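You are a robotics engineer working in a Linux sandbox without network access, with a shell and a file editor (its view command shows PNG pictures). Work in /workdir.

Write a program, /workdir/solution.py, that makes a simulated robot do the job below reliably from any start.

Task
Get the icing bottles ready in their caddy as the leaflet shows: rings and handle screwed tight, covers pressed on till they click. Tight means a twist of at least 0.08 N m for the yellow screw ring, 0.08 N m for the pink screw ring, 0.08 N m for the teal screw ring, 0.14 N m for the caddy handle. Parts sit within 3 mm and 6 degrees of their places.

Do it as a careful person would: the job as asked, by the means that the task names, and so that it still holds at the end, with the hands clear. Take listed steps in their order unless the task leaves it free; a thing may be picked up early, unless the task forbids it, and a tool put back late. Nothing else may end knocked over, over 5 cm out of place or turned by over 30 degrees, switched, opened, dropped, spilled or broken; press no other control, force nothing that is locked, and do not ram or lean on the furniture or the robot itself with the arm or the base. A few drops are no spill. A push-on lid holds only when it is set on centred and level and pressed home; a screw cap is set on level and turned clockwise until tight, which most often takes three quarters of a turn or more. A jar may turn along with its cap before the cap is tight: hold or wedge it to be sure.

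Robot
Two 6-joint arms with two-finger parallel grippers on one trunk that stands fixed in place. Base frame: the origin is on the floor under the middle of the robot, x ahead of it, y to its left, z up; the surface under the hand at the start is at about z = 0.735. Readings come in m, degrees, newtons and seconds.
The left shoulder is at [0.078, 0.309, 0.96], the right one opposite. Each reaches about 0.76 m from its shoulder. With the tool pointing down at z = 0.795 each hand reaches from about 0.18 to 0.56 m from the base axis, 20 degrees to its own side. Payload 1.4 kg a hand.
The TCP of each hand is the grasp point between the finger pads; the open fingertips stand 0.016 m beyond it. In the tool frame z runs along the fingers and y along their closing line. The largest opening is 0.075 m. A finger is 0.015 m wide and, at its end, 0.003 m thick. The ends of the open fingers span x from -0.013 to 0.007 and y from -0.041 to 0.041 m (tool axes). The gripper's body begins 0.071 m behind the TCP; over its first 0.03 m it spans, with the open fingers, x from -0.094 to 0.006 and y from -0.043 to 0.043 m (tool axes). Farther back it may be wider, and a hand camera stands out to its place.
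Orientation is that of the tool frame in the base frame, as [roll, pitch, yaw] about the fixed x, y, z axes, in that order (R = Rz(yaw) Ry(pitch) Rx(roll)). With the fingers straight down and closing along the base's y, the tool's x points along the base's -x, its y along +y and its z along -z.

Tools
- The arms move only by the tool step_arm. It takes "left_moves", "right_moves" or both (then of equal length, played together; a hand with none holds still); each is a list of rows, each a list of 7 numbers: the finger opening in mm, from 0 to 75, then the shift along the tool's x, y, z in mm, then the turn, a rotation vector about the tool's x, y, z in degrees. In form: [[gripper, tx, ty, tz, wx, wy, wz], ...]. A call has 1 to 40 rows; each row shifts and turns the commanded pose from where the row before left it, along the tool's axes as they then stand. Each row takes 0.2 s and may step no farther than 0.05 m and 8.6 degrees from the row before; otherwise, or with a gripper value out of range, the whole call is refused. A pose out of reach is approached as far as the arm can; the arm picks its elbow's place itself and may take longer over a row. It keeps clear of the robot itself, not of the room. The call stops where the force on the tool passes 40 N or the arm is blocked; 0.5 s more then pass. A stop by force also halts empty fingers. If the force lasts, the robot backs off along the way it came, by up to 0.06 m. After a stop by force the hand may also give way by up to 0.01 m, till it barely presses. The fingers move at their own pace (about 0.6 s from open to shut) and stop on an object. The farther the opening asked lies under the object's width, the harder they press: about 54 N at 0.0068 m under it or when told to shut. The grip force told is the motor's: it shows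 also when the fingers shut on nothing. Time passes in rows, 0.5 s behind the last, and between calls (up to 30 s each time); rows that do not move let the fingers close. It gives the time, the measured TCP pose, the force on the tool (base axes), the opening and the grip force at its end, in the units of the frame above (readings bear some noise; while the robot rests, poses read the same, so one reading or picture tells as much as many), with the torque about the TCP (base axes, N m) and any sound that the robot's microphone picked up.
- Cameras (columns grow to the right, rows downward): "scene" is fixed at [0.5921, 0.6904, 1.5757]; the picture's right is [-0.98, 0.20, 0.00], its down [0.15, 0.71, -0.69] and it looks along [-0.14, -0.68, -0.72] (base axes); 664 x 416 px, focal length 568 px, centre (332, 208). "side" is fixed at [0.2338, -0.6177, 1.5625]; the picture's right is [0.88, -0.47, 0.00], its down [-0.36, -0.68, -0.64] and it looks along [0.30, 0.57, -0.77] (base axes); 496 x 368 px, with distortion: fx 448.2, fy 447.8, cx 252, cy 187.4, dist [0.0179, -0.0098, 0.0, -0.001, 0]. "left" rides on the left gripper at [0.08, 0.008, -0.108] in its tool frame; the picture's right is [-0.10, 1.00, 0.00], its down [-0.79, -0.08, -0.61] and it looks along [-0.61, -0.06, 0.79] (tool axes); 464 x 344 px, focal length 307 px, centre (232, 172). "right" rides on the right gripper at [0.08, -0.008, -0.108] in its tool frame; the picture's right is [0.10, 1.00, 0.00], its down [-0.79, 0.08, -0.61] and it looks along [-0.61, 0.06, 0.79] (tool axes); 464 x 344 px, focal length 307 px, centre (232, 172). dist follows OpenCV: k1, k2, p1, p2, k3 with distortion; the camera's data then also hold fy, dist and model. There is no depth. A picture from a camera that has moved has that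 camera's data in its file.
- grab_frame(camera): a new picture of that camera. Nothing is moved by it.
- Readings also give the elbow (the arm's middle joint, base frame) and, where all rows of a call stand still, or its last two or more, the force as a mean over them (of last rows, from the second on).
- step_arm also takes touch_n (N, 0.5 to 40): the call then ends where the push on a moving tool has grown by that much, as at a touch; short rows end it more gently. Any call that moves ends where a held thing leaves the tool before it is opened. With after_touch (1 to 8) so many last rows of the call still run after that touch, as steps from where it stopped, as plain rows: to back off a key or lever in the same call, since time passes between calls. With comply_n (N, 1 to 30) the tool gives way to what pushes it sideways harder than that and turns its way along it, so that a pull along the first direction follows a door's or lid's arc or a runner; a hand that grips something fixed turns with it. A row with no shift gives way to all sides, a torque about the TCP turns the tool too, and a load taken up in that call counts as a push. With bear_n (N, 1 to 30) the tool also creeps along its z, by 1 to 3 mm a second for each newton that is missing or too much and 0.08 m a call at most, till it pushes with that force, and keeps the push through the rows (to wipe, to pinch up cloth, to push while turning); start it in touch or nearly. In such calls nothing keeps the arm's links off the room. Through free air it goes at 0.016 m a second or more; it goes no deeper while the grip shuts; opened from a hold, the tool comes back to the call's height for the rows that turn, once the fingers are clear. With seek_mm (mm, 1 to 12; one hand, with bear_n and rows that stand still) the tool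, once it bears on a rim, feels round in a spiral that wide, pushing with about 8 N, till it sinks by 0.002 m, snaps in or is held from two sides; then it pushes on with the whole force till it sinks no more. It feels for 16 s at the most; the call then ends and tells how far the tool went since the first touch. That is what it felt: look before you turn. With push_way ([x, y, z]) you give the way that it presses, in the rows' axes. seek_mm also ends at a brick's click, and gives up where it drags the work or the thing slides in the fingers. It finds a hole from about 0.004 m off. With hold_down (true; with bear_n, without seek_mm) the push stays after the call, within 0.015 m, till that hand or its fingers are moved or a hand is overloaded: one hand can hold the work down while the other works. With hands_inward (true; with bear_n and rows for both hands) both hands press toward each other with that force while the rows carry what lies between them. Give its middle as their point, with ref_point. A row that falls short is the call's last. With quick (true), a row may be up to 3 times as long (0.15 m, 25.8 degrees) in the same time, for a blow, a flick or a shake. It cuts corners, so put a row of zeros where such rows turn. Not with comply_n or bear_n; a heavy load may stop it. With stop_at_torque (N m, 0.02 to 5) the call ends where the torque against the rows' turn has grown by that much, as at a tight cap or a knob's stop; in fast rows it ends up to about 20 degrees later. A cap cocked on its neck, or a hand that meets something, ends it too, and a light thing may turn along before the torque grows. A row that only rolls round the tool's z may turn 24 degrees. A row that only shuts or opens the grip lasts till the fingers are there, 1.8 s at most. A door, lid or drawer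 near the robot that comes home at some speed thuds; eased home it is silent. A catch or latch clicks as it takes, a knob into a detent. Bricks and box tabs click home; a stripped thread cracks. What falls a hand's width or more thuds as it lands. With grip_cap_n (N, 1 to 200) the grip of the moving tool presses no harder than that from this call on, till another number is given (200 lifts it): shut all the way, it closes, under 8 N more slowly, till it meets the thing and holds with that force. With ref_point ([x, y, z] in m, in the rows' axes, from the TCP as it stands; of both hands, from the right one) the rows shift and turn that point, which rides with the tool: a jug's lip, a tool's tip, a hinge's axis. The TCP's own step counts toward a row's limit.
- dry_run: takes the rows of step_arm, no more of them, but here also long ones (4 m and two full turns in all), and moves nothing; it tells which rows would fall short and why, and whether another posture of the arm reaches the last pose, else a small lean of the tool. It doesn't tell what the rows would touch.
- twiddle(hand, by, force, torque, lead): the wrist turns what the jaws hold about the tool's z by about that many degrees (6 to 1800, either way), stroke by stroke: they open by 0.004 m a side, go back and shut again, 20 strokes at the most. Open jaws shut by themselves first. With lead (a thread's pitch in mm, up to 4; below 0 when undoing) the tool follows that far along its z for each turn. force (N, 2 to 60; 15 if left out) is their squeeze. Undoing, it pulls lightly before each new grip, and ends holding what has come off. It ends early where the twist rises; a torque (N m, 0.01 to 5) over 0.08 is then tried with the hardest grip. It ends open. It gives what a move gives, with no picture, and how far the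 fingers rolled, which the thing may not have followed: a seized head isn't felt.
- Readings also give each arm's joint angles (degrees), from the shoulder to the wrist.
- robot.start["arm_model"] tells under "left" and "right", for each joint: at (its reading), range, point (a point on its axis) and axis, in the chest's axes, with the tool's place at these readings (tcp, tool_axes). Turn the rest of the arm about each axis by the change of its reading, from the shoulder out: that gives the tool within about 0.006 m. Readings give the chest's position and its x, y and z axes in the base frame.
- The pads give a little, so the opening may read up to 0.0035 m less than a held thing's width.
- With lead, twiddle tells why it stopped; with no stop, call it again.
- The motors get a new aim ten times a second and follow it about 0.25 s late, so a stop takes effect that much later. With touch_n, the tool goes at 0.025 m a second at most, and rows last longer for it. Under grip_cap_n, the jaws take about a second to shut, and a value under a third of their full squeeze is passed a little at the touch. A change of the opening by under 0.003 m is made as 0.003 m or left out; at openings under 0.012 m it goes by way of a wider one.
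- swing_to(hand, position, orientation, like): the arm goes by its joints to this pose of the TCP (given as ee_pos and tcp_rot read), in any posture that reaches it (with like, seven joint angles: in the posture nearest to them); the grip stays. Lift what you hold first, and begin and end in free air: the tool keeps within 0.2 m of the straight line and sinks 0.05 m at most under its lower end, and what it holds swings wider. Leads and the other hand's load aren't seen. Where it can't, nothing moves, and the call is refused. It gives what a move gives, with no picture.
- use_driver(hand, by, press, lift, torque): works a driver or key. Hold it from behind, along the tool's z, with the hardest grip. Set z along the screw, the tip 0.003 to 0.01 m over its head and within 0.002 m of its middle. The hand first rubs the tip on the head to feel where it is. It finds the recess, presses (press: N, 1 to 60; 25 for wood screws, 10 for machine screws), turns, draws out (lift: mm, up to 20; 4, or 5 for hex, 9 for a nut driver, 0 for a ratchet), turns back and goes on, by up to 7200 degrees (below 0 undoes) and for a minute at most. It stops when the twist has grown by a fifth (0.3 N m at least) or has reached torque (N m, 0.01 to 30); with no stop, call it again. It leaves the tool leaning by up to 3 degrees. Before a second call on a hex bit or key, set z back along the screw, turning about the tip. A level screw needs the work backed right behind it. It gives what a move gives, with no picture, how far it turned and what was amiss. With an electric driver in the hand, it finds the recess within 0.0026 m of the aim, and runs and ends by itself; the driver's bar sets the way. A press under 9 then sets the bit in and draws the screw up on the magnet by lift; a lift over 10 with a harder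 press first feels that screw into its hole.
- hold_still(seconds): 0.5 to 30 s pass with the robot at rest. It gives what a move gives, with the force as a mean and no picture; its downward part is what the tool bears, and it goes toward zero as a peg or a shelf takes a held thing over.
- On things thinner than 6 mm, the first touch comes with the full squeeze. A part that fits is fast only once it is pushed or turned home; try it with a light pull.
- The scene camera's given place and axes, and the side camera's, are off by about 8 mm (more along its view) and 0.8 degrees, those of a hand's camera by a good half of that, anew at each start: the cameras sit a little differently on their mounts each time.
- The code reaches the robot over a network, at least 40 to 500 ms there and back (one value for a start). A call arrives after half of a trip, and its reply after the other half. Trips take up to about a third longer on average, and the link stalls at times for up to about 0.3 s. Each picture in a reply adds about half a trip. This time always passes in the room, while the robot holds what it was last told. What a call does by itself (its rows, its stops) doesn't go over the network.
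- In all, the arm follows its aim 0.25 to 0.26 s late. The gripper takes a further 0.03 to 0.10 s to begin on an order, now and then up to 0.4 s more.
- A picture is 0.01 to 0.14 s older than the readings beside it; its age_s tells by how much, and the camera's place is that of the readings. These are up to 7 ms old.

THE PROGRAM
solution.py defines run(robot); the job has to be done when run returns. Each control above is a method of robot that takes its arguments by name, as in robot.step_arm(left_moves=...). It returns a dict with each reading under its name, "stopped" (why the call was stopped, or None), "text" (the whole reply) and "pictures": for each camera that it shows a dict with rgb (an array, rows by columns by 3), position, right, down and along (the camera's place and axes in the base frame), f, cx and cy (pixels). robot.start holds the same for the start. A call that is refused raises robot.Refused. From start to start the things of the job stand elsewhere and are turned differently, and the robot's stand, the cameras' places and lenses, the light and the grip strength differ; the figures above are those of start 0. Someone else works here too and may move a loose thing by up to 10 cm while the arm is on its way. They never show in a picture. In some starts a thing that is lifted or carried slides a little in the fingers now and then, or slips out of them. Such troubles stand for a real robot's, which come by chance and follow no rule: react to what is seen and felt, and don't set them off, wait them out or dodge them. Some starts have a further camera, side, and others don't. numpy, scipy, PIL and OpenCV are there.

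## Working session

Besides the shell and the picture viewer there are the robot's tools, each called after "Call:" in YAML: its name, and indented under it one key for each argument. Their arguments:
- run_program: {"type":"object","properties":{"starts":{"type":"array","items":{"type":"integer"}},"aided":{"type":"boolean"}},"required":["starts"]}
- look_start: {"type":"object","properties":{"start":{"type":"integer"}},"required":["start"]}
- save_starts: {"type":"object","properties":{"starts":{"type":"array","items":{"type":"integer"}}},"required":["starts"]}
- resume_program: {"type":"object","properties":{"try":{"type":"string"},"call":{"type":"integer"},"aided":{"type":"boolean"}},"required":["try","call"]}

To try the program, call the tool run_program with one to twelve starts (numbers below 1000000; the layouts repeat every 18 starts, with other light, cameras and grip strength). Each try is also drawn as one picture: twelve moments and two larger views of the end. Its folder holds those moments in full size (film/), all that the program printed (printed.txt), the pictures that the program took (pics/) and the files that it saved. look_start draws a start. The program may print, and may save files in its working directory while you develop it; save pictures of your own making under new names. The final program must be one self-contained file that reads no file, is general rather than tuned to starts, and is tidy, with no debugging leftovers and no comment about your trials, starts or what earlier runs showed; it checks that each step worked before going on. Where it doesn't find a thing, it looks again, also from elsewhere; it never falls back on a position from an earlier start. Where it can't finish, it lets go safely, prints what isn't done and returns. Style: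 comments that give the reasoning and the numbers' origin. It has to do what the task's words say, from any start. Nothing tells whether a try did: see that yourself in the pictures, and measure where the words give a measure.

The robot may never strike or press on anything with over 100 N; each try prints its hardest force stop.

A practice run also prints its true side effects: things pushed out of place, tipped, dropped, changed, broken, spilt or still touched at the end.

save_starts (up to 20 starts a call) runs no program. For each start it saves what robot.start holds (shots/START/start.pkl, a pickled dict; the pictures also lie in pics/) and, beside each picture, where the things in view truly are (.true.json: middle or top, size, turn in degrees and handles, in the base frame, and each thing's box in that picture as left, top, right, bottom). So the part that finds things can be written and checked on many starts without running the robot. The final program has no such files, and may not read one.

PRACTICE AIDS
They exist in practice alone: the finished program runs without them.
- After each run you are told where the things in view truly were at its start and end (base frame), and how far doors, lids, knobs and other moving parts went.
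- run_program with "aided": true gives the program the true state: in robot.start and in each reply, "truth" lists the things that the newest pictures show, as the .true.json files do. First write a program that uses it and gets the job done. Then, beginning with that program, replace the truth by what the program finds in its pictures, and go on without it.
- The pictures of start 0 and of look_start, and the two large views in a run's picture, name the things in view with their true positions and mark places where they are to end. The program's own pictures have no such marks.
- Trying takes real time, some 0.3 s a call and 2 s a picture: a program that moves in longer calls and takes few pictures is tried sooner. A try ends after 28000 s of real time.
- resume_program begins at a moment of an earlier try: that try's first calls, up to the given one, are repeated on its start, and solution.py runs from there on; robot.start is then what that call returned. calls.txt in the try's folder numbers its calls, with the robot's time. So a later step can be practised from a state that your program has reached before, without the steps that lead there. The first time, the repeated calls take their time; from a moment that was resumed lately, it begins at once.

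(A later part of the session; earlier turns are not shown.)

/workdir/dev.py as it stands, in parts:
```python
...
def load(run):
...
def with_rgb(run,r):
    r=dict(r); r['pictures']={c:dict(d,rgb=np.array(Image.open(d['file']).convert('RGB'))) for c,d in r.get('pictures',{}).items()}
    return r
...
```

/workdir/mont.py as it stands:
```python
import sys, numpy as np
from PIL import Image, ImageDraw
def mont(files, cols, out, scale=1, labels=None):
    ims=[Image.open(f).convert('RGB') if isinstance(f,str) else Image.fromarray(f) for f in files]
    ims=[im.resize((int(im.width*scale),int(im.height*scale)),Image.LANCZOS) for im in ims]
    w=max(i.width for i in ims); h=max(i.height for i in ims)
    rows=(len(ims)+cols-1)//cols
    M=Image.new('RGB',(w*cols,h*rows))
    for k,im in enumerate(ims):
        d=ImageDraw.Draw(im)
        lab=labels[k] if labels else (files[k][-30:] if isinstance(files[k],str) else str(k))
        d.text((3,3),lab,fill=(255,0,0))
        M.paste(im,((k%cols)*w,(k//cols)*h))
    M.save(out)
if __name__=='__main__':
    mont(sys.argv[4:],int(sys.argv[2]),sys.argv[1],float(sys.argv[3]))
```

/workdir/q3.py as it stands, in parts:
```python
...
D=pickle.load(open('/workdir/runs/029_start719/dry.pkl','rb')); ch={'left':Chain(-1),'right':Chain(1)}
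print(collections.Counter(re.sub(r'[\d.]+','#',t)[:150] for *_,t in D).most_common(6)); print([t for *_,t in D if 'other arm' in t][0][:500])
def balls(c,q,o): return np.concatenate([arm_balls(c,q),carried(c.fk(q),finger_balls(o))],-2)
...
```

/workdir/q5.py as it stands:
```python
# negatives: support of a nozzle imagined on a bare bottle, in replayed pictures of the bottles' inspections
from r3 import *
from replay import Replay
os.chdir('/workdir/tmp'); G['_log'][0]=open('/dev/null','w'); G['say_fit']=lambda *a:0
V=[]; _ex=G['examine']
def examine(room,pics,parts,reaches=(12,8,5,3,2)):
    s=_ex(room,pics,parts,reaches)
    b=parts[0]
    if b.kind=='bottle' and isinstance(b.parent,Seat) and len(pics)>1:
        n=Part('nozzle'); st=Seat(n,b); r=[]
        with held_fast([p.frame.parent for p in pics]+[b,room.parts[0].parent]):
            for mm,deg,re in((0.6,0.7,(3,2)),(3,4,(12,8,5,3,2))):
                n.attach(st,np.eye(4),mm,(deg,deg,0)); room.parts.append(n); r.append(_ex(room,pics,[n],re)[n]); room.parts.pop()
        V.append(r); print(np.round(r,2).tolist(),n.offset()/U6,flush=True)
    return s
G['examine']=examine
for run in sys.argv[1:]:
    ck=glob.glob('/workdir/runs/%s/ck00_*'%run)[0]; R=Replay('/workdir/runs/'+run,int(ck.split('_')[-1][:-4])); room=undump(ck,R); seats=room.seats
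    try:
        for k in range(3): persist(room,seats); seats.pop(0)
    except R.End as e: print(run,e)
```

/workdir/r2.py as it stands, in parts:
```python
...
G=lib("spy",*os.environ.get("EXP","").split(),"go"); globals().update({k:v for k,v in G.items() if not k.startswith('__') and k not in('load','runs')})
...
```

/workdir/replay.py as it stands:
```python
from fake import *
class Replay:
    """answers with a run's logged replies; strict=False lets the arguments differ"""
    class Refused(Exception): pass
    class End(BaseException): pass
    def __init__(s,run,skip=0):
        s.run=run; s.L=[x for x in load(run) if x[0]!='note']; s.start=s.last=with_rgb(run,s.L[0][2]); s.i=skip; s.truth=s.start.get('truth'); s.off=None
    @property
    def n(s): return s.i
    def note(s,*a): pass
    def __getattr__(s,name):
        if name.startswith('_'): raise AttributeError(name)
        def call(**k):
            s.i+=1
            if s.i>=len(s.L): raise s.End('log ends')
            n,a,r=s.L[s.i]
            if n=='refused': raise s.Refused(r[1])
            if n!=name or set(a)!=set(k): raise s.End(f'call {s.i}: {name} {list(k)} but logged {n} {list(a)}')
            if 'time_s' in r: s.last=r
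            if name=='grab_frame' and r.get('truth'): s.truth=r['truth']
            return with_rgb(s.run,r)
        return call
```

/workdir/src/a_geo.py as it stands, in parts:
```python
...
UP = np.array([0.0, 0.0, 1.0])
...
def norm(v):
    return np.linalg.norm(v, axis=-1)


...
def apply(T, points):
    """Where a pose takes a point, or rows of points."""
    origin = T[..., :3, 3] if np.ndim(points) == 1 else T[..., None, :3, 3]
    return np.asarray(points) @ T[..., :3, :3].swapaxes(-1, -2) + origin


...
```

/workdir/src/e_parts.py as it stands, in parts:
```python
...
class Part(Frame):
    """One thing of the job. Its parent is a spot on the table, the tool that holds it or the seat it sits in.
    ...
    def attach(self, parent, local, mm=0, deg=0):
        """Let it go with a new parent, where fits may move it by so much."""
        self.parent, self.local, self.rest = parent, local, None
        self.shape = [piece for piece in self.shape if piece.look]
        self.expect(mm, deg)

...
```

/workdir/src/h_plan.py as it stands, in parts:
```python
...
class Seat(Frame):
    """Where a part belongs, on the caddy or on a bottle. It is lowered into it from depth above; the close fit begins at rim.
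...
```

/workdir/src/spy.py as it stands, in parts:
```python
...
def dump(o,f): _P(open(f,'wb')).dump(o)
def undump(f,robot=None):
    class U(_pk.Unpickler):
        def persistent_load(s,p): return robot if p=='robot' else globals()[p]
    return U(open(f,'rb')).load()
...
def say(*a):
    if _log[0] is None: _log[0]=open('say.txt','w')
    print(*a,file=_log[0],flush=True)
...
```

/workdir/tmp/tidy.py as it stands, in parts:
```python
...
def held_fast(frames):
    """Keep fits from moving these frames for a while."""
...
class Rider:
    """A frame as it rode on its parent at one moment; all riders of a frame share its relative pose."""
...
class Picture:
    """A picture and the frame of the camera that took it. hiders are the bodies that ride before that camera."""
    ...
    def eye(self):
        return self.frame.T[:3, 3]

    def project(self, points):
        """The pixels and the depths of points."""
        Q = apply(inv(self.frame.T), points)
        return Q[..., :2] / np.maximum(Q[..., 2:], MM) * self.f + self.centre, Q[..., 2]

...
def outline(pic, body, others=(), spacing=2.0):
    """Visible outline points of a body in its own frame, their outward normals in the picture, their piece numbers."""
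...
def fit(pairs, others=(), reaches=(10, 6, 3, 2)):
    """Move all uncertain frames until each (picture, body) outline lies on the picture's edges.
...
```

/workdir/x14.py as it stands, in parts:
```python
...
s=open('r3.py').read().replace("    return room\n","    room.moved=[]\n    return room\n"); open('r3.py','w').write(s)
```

```bash
cd /workdir && ls -d runs/*/ck00_* | sed 's/runs\///' | tr '\n' ' '; echo; cat r3.py fake.py | head -120; grep -n "def load" -A8 *.py | head -30
```

```text
012_start0/ck00_109.pkl 012_start3/ck00_113.pkl 013_start0/ck00_111.pkl 013_start10/ck00_115.pkl 013_start13/ck00_107.pkl 013_start3/ck00_113.pkl 013_start5/ck00_111.pkl 013_start8/ck00_106.pkl 016_start0/ck00_126.pkl 016_start1/ck00_122.pkl 016_start10/ck00_132.pkl 016_start11/ck00_121.pkl 016_start12/ck00_125.pkl 016_start3/ck00_122.pkl 016_start4/ck00_121.pkl 016_start5/ck00_129.pkl 016_start6/ck00_120.pkl 016_start7/ck00_126.pkl 016_start8/ck00_126.pkl 016_start9/ck00_122.pkl 018_start1/ck00_121.pkl 018_start10/ck00_127.pkl 018_start13/ck00_123.pkl 018_start14/ck00_121.pkl 018_start15/ck00_124.pkl 018_start16/ck00_126.pkl 018_start17/ck00_116.pkl 018_start2/ck00_127.pkl 018_start4/ck00_121.pkl 018_start5/ck00_123.pkl 018_start7/ck00_119.pkl 018_start8/ck00_127.pkl 019_start100/ck00_130.pkl 019_start102/ck00_114.pkl 019_start103/ck00_120.pkl 019_start104/ck00_126.pkl 019_start105/ck00_123.pkl 019_start107/ck00_119.pkl 019_start108/ck00_131.pkl 019_start109/ck00_120.pkl 019_start110/ck00_123.pkl 019_start111/ck00_115.pkl 022_start300/ck00_115.pkl 022_start301/ck00_119.pkl 022_start302/ck00_130.pkl 022_start303/ck00_113.pkl 022_start304/ck00_123.pkl 022_start305/ck00_120.pkl 022_start306/ck00_118.pkl 022_start307/ck00_120.pkl 022_start308/ck00_123.pkl 022_start309/ck00_115.pkl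 022_start310/ck00_123.pkl 022_start311/ck00_129.pkl 023_start500/ck00_117.pkl 023_start501/ck00_120.pkl 023_start502/ck00_120.pkl 023_start503/ck00_114.pkl 023_start504/ck00_124.pkl 023_start505/ck00_118.pkl 023_start506/ck00_133.pkl 023_start507/ck00_120.pkl 023_start508/ck00_114.pkl 023_start509/ck00_116.pkl 023_start510/ck00_121.pkl 023_start511/ck00_111.pkl 
from r2 import *
import time
def room_of(s,robot=None):
    fs=sorted(glob.glob(f'/workdir/runs/*_start{s}/ck00_*'))
    if fs: room=undump(fs[-1],robot)
    else:
        room,pics=undump(f'/workdir/runs/011_start{s}/survey.pkl',robot); room.doubts=[]; map_table(room,pics); room.margin=0.025
    room.parts=[Part(p.kind,p.colour).lay(p.parent.local,p.rest) for p in room.parts]
    for a,b in zip(room.arms,room.arms[::-1]): a.partner=b; a.by_tips=False; a.goal=None; a.bad_goals=[]; a.sure=True
    room.moved=[]
    return room
def virtual(room):
    out=[]
    for seat in seats_in_order(room.parts):
        p=seat.part; s=p.kind[:2]+':'; t=time.time()
        try:
            for k in range(4):
                P=Plan(room,p,seat); a=P.arm; lean=lambda T:np.arccos(-T[2,2])/DEG
                if k==0: s+='%.1f '%P.cost
                s+='%s%.0f'%(a.hand[0],lean(P.tool))+('w%.0f'%(P.width/MM) if p.kind in('handle',) or P.width>0.03 and p.kind=='cover' else ''); a.load=p; a.by_tips=P.shaky; s+="!"*bool(P.shaky); a.width=P.width; p.attach(Frame(shift(*PADS),Frame(P.tool)),inv(P.tool@shift(*PADS))@p.T)
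                P=Plan(room,p,seat); a.load=None; s+='>%.0f'%lean(P.tool)
                if P.rest is None: break
                s+='s%d '%P.rest; p.lay(P.then@inv(RESTS[p.kind][P.rest][0]),P.rest)
        except Trouble as e: s+='FAIL'
        for a in room.arms: a.load=None
        p.attach(seat,np.eye(4)); out.append(s+(' (%.0fs)'%(time.time()-t) if time.time()-t>15 else ''))
    return out
if __name__=='__main__':
  for s in sys.argv[1:]:
    print(s,' | '.join(virtual(room_of(s))[3:]),flush=True)
"""a crude stand-in for the robot, to catch coding errors"""
from dev import *
class Fake:
    class Refused(Exception): pass
    def __init__(s,G,start,room=None):
        s.G=G; s.start=pickle.load(open(f'/workdir/shots/{start}/start.pkl','rb'))
        s.r=dict(s.start); s.r.update(stopped=None,text=''); s.cmd={}; s.t=0; s.n=0; s.ch={'left':G['Chain'](-1),'right':G['Chain'](1)}; s.last=s.r
        for h in s.ch:
            T=G['shift'](*s.r[h+'_ee_pos']); T[:3,:3]=G['Rotation'].from_euler('xyz',s.r[h+'_tcp_rot'],degrees=True).as_matrix(); s.cmd[h]=T
        s.q={h:s.ch[h].ik(T) for h,T in s.cmd.items()}
    def adopt(s,room):
        for a in room.arms: s.cmd[a.hand]=a.command; s.q[a.hand]=a.read; s.upd(a.hand); a.robot=s; s.r[a.hand+'_width']=a.width
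    def note(s,*a): pass
    def upd(s,h):
        G=s.G; t=G['weight_torques'](s.ch[h],s.q[h]); c=s.ch[h].ik(s.cmd[h])-G['BAND_MIDDLE'][0]-G['BAND_MIDDLE'][1]*t; assert np.isfinite(c).all(); B=(G['BAND'][0]+G['BAND'][1]*np.abs(t))*1.08
        s.q[h]=np.clip(s.q[h],c-B,c+B); T=s.ch[h].fk(s.q[h]); s.r[h+'_ee_pos']=T[:3,3]; s.r[h+'_tcp_rot']=G['Rotation'].from_matrix(T[:3,:3]).as_euler('xyz',degrees=True)
    def step_arm(s,**k):
        s.n+=1
        for h in s.cmd:
            for row in k.get(h+'_moves',[]):
                row=np.array(row); assert np.linalg.norm(row[1:4])<=50 and np.linalg.norm(row[4:])<=8.6,row
                s.cmd[h]=s.cmd[h]@s.G['nudge'](np.r_[row[1:4]/1000,np.radians(row[4:])]); s.upd(h); s.r[h+'_width']=row[0]/1000; s.t+=0.2
        s.t+=0.7; s.r['time_s']=s.t; return dict(s.r)
    def swing_to(s,hand,position,orientation,like=None):
        T=s.G['shift'](*position); T[:3,:3]=s.G['Rotation'].from_euler('xyz',orientation,degrees=True).as_matrix(); s.cmd[hand]=T; s.upd(hand); return dict(s.r)
    def hold_still(s,seconds): s.t+=0.7; return dict(s.r)
    def grab_frame(s,camera): return dict(s.start)
if __name__=='__main__':
    G=lib('spy'); import time; globals().update({k:v for k,v in G.items() if not k.startswith('__')})
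    t=time.time(); f=Fake(G,0); room=Room(f)
    for a in room.arms: a.swing(a.read)
    cells=cells_in((0.2, -0.5), (0.79, 0.51), 0.03); fp=[]
    pics=look_over(room,cells,18,finger_pictures=fp); print(f.n,f.t,time.time()-t,len(fp))
    n=sum((in_sight(p,cells,p.hiders)&(norm(cells-p.eye)<0.48)&((p.eye[2]-TABLE_Z)/norm(cells-p.eye)>0.55)).astype(int) for p in pics)
    for r in n.reshape(20,-1)[::-1]: print(''.join(str(min(k,9)) for k in r[::-1]))
    for a in room.arms: look_round(room,a,np.array([0.5,0.03,0.75]))
    print(f.n,f.t,time.time()-t)
    a=room.arms[1]; room.margin=0.0; room.travel(a,a.chain.ik(shift(0.5,0,0.95)@leaning(0.6,0.6))); Gl=shift(0.002,0.001,-0.005)@a.T; pt=np.array([0,0,0.02]); n=f.n
    print(a.line_up(Gl,pt,0.3*MM),f.n-n,a.drop(Gl,pt),(apply(Gl,pt)-apply(a.T,pt))/MM)
dev.py:11:def load(run):
dev.py-12-    out=[]
dev.py-13-    with open(f'/workdir/runs/{run}/log.pkl','rb') as f:
dev.py-14-        try:
dev.py-15-            while True: out.append(pickle.load(f))
dev.py-16-        except (EOFError,pickle.UnpicklingError): pass
dev.py-17-    files={}
dev.py-18-    for p in sorted(glob.glob(f'/workdir/runs/{run}/pics/*.png'),key=lambda p:int(os.path.basename(p).split('_')[0])): files.setdefault(p.split('_')[-1][:-4],[]).append(p)
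dev.py-19-    for x in out:
--
zoom.py:3:def load(run): return pickle.load(open(f'/workdir/runs/{run}/log.pkl','rb'))
zoom.py-4-def pic(l): return list(l[1]['pictures'].values())[0]
zoom.py-5-def crop(im,cx,cy,w,h,out=480):
zoom.py-6-    s=out/w
zoom.py-7-    M=np.array([[s,0,-(cx-w/2)*s],[0,s,-(cy-h/2)*s]])
zoom.py-8-    return cv2.warpAffine(np.ascontiguousarray(im),M,(out,int(h*s)),flags=cv2.INTER_CUBIC)
```

```bash
cd /workdir && sed -i "s#Replay('/workdir/runs/'+run,#Replay(run,#" q5.py && (timeout 500 python3 q5.py 023_start500 023_start501 023_start502 023_start503 023_start504 023_start505 2>&1 | tail -40)
```

```text
023_start500 call 126: step_arm ['left_moves'] but logged step_arm ['left_moves', 'grip_cap_n']
[0.09, 0.12] [ 0.1 -1.0 -0.3  1.1 -2.4  0.0]
023_start501 call 187: step_arm ['left_moves'] but logged step_arm ['right_moves']
023_start502 call 122: hold_still ['seconds'] but logged step_arm ['left_moves']
023_start503 call 115: step_arm ['right_moves'] but logged step_arm ['left_moves']
[0.18, 0.18] [-0.3 -1.4 -0.6  1.0  0.7  0.0]
023_start504 call 173: step_arm ['left_moves'] but logged step_arm ['right_moves']
023_start505 call 119: step_arm ['right_moves'] but logged step_arm ['left_moves']
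```

```bash
cd /workdir && cat > q6.py <<'E'
# support of a nozzle on a bottle, bare (steps 1-3) or with one (4-6), in the last pictures of the inspections
from r3 import *
os.chdir('/workdir/tmp'); G['_log'][0]=open('/dev/null','w'); G['say_fit']=lambda *a:0
import pickle as pk
out=[]
for run in sys.argv[1:]:
    L=[x for x in load(run) if x[0] not in('note','refused')]
    for i in range(1,7):
        f=glob.glob('/workdir/runs/%s/ck%02d_*'%(run,i))
        if not f: continue
        n=int(f[0].split('_')[-1][:-4]); room=undump(f[0],None)
        gs=[x for x in L if x[0]=='grab_frame' and n-1<=x[2]['n']<=n]
        if len(gs)<2: continue
        pics=[]
        for g in gs:
            h=g[1]['camera']; a=[a for a in room.arms if a.hand==h][0]
            pics.append(Picture(with_rgb(run,g[2])['pictures'][h],Rider(a.camera,a.tool),[a.tool],a.gain))
        tgt=pics[0].frame.T
        B=[p for p in room.parts if p.kind=='bottle' and isinstance(p.parent,Seat)]
        b=room.seats[0].stack[0] if i==3 and 0 else min(B,key=lambda b:norm(pics[0].project(apply(b.T,UP*0.085))[0]-(232,120)))
        own=[p for p in room.parts if p.kind=='nozzle' and isinstance(p.parent,Seat) and p.parent.parent is b]
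        if (i>3)!=bool(own): continue
        nz=Part('nozzle'); st=Seat(nz,b); r=[]
        parts=[p for p in room.parts if p not in own]
        with held_fast([p.frame.parent for p in pics]+[b,room.parts[0].parent]):
            nz.attach(st,np.eye(4),0.6,(0.7,0.7,0)); bodies=parts+[nz]+[a.tool for a in room.arms]
            fit([(p,nz) for p in pics],bodies,(3,2))
            for p in pics:
                P,N,K=outline(p,nz,bodies); s=fit([(p,nz)],bodies,(2,))[0]
                P,N,K=outline(p,nz,bodies)
                if len(s)!=len(P): s=np.zeros(len(P))
                hi=P[:,2]>0.012
                r.append((len(s),s.sum(),hi.sum(),s[hi].sum()))
        out.append((run,i,r))
        print(run,i,' | '.join('%d %.2f hi %d %.2f'%(a,b/max(a,1),c,d/max(c,1)) for a,b,c,d in r),flush=True)
pk.dump(out,open('/workdir/tmp/q6_%s.pkl'%sys.argv[1],'wb'))
E
(python3 q6.py $(ls -d runs/023_* | sed 's/runs\///') > tmp/q6a.txt 2>&1 &  python3 q6.py $(ls -d runs/022_* | sed 's/runs\///') > tmp/q6b.txt 2>&1; wait); tail -70 tmp/q6a.txt
```

```text
023_start500 1 47 0.00 hi 24 0.00 | 108 0.10 hi 34 0.09
023_start500 2 46 0.00 hi 21 0.00 | 125 0.15 hi 44 0.04
023_start500 3 42 0.00 hi 20 0.00 | 118 0.00 hi 38 0.00
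023_start500 4 50 0.48 hi 23 0.44 | 91 0.00 hi 27 0.00
023_start500 5 46 0.31 hi 22 0.40 | 100 0.42 hi 32 0.43
023_start500 6 29 0.51 hi 13 0.58 | 0 0.00 hi 0 0.00
023_start501 1 55 0.00 hi 27 0.00 | 121 0.09 hi 58 0.06
023_start501 2 41 0.16 hi 16 0.08 | 121 0.00 hi 44 0.00
023_start501 3 45 0.13 hi 24 0.09 | 138 0.15 hi 52 0.07
023_start501 4 37 0.42 hi 19 0.53 | 92 0.45 hi 27 0.51
023_start501 6 47 0.50 hi 24 0.60 | 103 0.48 hi 33 0.27
023_start502 1 42 0.14 hi 14 0.07 | 126 0.07 hi 50 0.04
023_start502 2 47 0.07 hi 24 0.00 | 123 0.11 hi 46 0.03
023_start502 3 35 0.12 hi 14 0.01 | 137 0.05 hi 54 0.01
023_start502 4 55 0.54 hi 27 0.63 | 112 0.34 hi 42 0.42
023_start502 5 23 0.00 hi 17 0.00 | 99 0.27 hi 37 0.38
023_start502 6 27 0.55 hi 19 0.59 | 110 0.00 hi 43 0.00
023_start503 1 49 0.00 hi 24 0.00 | 141 0.00 hi 52 0.00
023_start503 2 37 0.00 hi 13 0.00 | 127 0.10 hi 44 0.02
023_start503 3 76 0.13 hi 28 0.07 | 129 0.13 hi 46 0.01
023_start503 4 48 0.00 hi 24 0.00 | 122 0.29 hi 41 0.27
023_start503 6 54 0.53 hi 26 0.56 | 108 0.31 hi 35 0.25
023_start504 1 42 0.25 hi 17 0.18 | 136 0.00 hi 55 0.00
023_start504 2 37 0.23 hi 11 0.18 | 120 0.15 hi 43 0.08
023_start504 3 48 0.00 hi 25 0.00 | 123 0.14 hi 44 0.04
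023_start504 4 56 0.53 hi 26 0.56 | 134 0.39 hi 51 0.46
023_start504 5 50 0.46 hi 24 0.34 | 129 0.30 hi 47 0.32
023_start504 6 21 0.50 hi 15 0.47 | 117 0.31 hi 37 0.43
023_start505 1 42 0.00 hi 16 0.00 | 131 0.12 hi 50 0.02
023_start505 2 49 0.10 hi 26 0.12 | 121 0.15 hi 44 0.07
023_start505 3 47 0.02 hi 23 0.00 | 131 0.20 hi 50 0.07
023_start505 4 54 0.48 hi 26 0.44 | 111 0.39 hi 39 0.52
023_start505 6 30 0.39 hi 9 0.47 | 116 0.00 hi 37 0.00
023_start506 1 40 0.00 hi 17 0.00 | 130 0.00 hi 53 0.00
023_start506 2 44 0.14 hi 19 0.02 | 122 0.00 hi 45 0.00
023_start506 3 40 0.20 hi 16 0.23 | 131 0.00 hi 49 0.00
023_start506 4 54 0.39 hi 26 0.27 | 126 0.35 hi 46 0.21
023_start506 5 41 0.52 hi 20 0.51 | 106 0.46 hi 40 0.50
023_start506 6 54 0.44 hi 25 0.39 | 119 0.38 hi 42 0.40
023_start507 1 46 0.08 hi 24 0.01 | 127 0.19 hi 47 0.03
023_start507 2 46 0.33 hi 23 0.29 | 119 0.14 hi 42 0.05
023_start507 3 45 0.08 hi 22 0.00 | 119 0.10 hi 42 0.11
023_start507 4 54 0.54 hi 25 0.64 | 88 0.47 hi 26 0.36
023_start507 5 24 0.00 hi 13 0.00 | 112 0.42 hi 38 0.42
023_start507 6 39 0.00 hi 21 0.00 | 98 0.48 hi 32 0.46
023_start508 1 34 0.30 hi 7 0.09 | 117 0.00 hi 56 0.00
023_start508 2 44 0.20 hi 17 0.04 | 137 0.00 hi 52 0.00
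023_start508 3 75 0.00 hi 38 0.00 | 124 0.11 hi 48 0.01
023_start508 4 54 0.47 hi 25 0.35 | 142 0.00 hi 55 0.00
023_start508 5 25 0.00 hi 19 0.00 | 108 0.13 hi 41 0.15
023_start508 6 53 0.47 hi 26 0.43 | 112 0.34 hi 40 0.43
023_start509 1 45 0.07 hi 24 0.00 | 101 0.00 hi 32 0.00
023_start509 2 44 0.14 hi 18 0.04 | 116 0.18 hi 41 0.05
023_start509 3 46 0.11 hi 24 0.00 | 118 0.18 hi 44 0.10
023_start509 4 45 0.71 hi 21 0.73 | 85 0.38 hi 25 0.40
023_start509 6 42 0.58 hi 21 0.63 | 0 0.00 hi 0 0.00
023_start510 1 47 0.08 hi 23 0.00 | 98 0.15 hi 31 0.07
023_start510 2 42 0.09 hi 20 0.06 | 111 0.11 hi 37 0.01
023_start510 3 50 0.00 hi 26 0.00 | 102 0.00 hi 34 0.00
023_start510 4 54 0.42 hi 26 0.45 | 107 0.45 hi 37 0.51
023_start510 5 59 0.53 hi 23 0.64 | 117 0.29 hi 42 0.34
023_start510 6 54 0.39 hi 26 0.24 | 130 0.35 hi 49 0.33
023_start511 1 41 0.00 hi 16 0.00 | 93 0.15 hi 28 0.19
023_start511 2 51 0.09 hi 26 0.01 | 115 0.11 hi 41 0.06
023_start511 3 41 0.00 hi 15 0.00 | 121 0.14 hi 45 0.01
023_start511 4 45 0.34 hi 22 0.36 | 89 0.49 hi 26 0.37
023_start511 5 24 0.42 hi 17 0.49 | 0 0.00 hi 0 0.00
023_start511 6 53 0.47 hi 26 0.40 | 94 0.42 hi 28 0.49
```

```bash
cd /workdir && cat > q7.py <<'E'
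from dev import *
import collections,re
C=collections.Counter()
for run in sorted(os.listdir('/workdir/runs')):
    if not os.path.exists(f'/workdir/runs/{run}/log.pkl') or run<'016': continue
    with open(f'/workdir/runs/{run}/log.pkl','rb') as f:
        try:
            while True:
                x=pickle.load(f)
                if x[0]=='refused': C['REF '+re.sub(r'[\d.]+','#',x[2][1])[:200]]+=1; continue
                if x[0]=='note': continue
                t=x[2].get('text','')
                for l in t.split('\n'):
                    if 'reach' in l or 'other arm' in l: C[x[0]+' '+str(x[2].get('stopped'))[:40]+' :: '+re.sub(r'[\d.]+','#',l)[:330]]+=1
        except (EOFError,pickle.UnpicklingError): pass
for k,v in C.most_common(14): print(v,k)
E
python3 q7.py; grep -h "final" runs/02[23]_*/say.txt | head -3; python3 - <<'E'
import glob,re,numpy as np
V=[]
for f in glob.glob('/workdir/runs/0[12][89234]_*/say.txt'):
    step=''
    for l in open(f):
        if l.startswith('== step'): step=l
        if l.startswith('  final') and 'nozzle' in step: V.append(float(re.search(r'\] (\d\.\d\d)',l).group(1)))
print(len(V),np.sort(V)[:15],np.median(V))
E
```

```text
8 step_arm None :: left hand out of reach, approached as far as the arm can: row # (row #: the arm would meet the robot's body; short by # m and # degrees)
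4 step_arm stopped in row 8 (right hand): the arm w :: right hand out of reach, approached as far as the arm can: row # (row #: the arm would meet the robot's body; short by # m and # degrees)
2 step_arm stopped in row 7 (right hand): the arm w :: right hand out of reach, approached as far as the arm can: row # (row #: the arm would meet the robot's body; short by # m and # degrees)
2 step_arm None :: right hand out of reach, approached as far as the arm can: row # (row #: the arm would meet the other arm; short by # m and # degrees)
  final [-2.6 -1.3 -1.2 -0.4  0.4  0.4] 0.38 -
  final [ 0.3 -0.0  0.5  0.1  0.2 -0.3] 0.43 -
  final [-0.2  0.5  0.5  0.0 -0.1 -0.9] 0.47 -
138 [0.24 0.27 0.27 0.3  0.31 0.32 0.32 0.32 0.33 0.33 0.33 0.33 0.34 0.34
 0.35] 0.41
```

```bash
cd /workdir && python3 - <<'E'
import glob,re,numpy as np,collections
V=collections.defaultdict(list)
for f in glob.glob('/workdir/runs/0[12][89234568]_*/say.txt'):
    if f.split('/')[3]<'018': continue
    step=''
    for l in open(f):
        if l.startswith('== step'): step=l
        if l.startswith('  final'):
            k=[k for k in('bottle','nozzle','ring','cover','handle','brush') if k in step][0]
            V[k].append(float(re.search(r'\] (\d\.\d\d)',l).group(1)))
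for k,v in V.items(): print(k,len(v),np.sort(v)[:12],np.median(v))
E
grep -n "reply\['stopped'\]\|\.stopped\|clear_route\|ARM_GAP\|recover(\|persist(" src/[a-z]_*.py r[2-8].py w8.py z[34].py | grep -v "say("; cat r5.py w8.py
```

```text
bottle 205 [0.23 0.23 0.25 0.25 0.26 0.27 0.27 0.29 0.29 0.3  0.3  0.31] 0.41
nozzle 138 [0.24 0.27 0.27 0.3  0.31 0.32 0.32 0.32 0.33 0.33 0.33 0.33] 0.41
ring 138 [0.19 0.2  0.21 0.21 0.22 0.23 0.23 0.23 0.24 0.24 0.25 0.25] 0.3
cover 123 [0.22 0.25 0.3  0.3  0.32 0.32 0.32 0.32 0.32 0.33 0.34 0.34] 0.44
handle 40 [0.36 0.39 0.4  0.4  0.41 0.42 0.43 0.43 0.43 0.43 0.45 0.45] 0.475
brush 40 [0.3  0.32 0.32 0.33 0.33 0.33 0.34 0.35 0.37 0.37 0.37 0.37] 0.39
src/c_arm.py:134:        self.opening, self.load, self.load_width, self.sure, self.stopped = FULL_OPENING, None, 0.0, False, False
src/c_arm.py:176:                self.stopped = True
src/c_arm.py:179:            self.stopped = bool(reply["stopped"]) or "out of reach" in reply["text"]
src/c_arm.py:180:            if self.stopped:
src/c_arm.py:187:        if self.stopped:
src/c_arm.py:220:        if learn and not self.stopped:
src/c_arm.py:222:        return not self.stopped
src/c_arm.py:233:        self.command, self.sure, self.stopped = T, True, bool(reply["stopped"])
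src/d_room.py:6:ARM_GAP = 0.075
src/d_room.py:143:        least = min(ARM_GAP, self.apart(arm, arm.q)) - 8 * MM
src/d_room.py:163:        if self.apart(arm, postures) < ARM_GAP:
src/d_room.py:176:                raise Trouble(f"the {arm.hand} arm was stopped on its way: {arm.reply['stopped']}")
src/i_work.py:61:def clear_route(room, arm, q):
src/i_work.py:99:        best += islice((k for k in rows if gap_between(busy, bulk_of(other, q[k])) > ARM_GAP + 6 * MM), 1)
src/i_work.py:107:            barred.update(k for k in chosen if clear_route(room, other, q[k]) is None)
src/i_work.py:118:        legs = clear_route(room, other, q)
src/i_work.py:205:        if level and not arm.go(shift(0, 0, level) @ part.T @ hold, 0.4, learn=True) and arm.stopped:
src/i_work.py:206:            raise Trouble(f"the hand was stopped on its way to the {part.name}: {arm.reply['stopped']}")
src/i_work.py:448:            raise Trouble(f"turning the {part.name} was stopped: {arm.reply['stopped']}")
src/i_work.py:486:        if seat.fast or arm.stopped:
src/j_job.py:75:def recover(room, trouble):
src/j_job.py:91:def persist(room, seats):
src/j_job.py:99:                recover(room, trouble)
src/j_job.py:131:            persist(room, seats)
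r6.py:3:_cr=G['clear_route']
r6.py:12:G['clear_route']=cr
from r3 import *
os.chdir('/workdir/tmp'); f=Fake(G,0); f.truth=None; f.r['time_s']=0; f.seen={}
room=room_of(sys.argv[1],f) if len(sys.argv)<4 else undump(glob.glob('/workdir/runs/%s/ck%02d_*'%(sys.argv[2],int(sys.argv[3])))[0],f); f.adopt(room)
def examine(room,pictures,parts,reaches=None):
    pairs=[(p,b) for b in parts for p in pictures]; fit(pairs,room.parts,()); return {p:1 for p in parts}
G['examine']=examine; _fit=G['fit']; G['fit']=lambda pairs,others=(),reaches=():_fit(pairs,others,())
def grip(arm,width,sq): arm.set_fingers(width); return True
G['grip']=grip; f.r.update({h+'_grip_force':0 for h in('left','right')}); G['dump']=lambda *a:0; f.r['heard']='snap'
_sf=Arm.set_fingers
def set_fingers(arm,opening,**k): _sf(arm,arm.width if arm.load and opening==0 else opening,**k)
Arm.set_fingers=set_fingers
_stroke=G['stroke']
def stroke(arm,seat,angle):
    f.r[arm.hand+'_wrist_torque']=[0,0,0.5*(seat.turned>seat.thread)]; return _stroke(arm,seat,angle)
G['stroke']=stroke; G['Room']=lambda r:room; G['survey']=lambda r:[]; G['_log'][0]=open('/workdir/tmp/say%s.txt'%sys.argv[1],'w')
t=time.time(); G['_run'](f); print(f.t,f.n,time.time()-t)
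from r3 import *
pitch=float(sys.argv[1])
for s in sys.argv[2:]:
    room=room_of(s)
    for a in room.arms: a.chain.correct(np.radians([0,0,0,pitch,0,0])-a.chain.zero)
    print(s,pitch,' | '.join(virtual(room)),flush=True)
```

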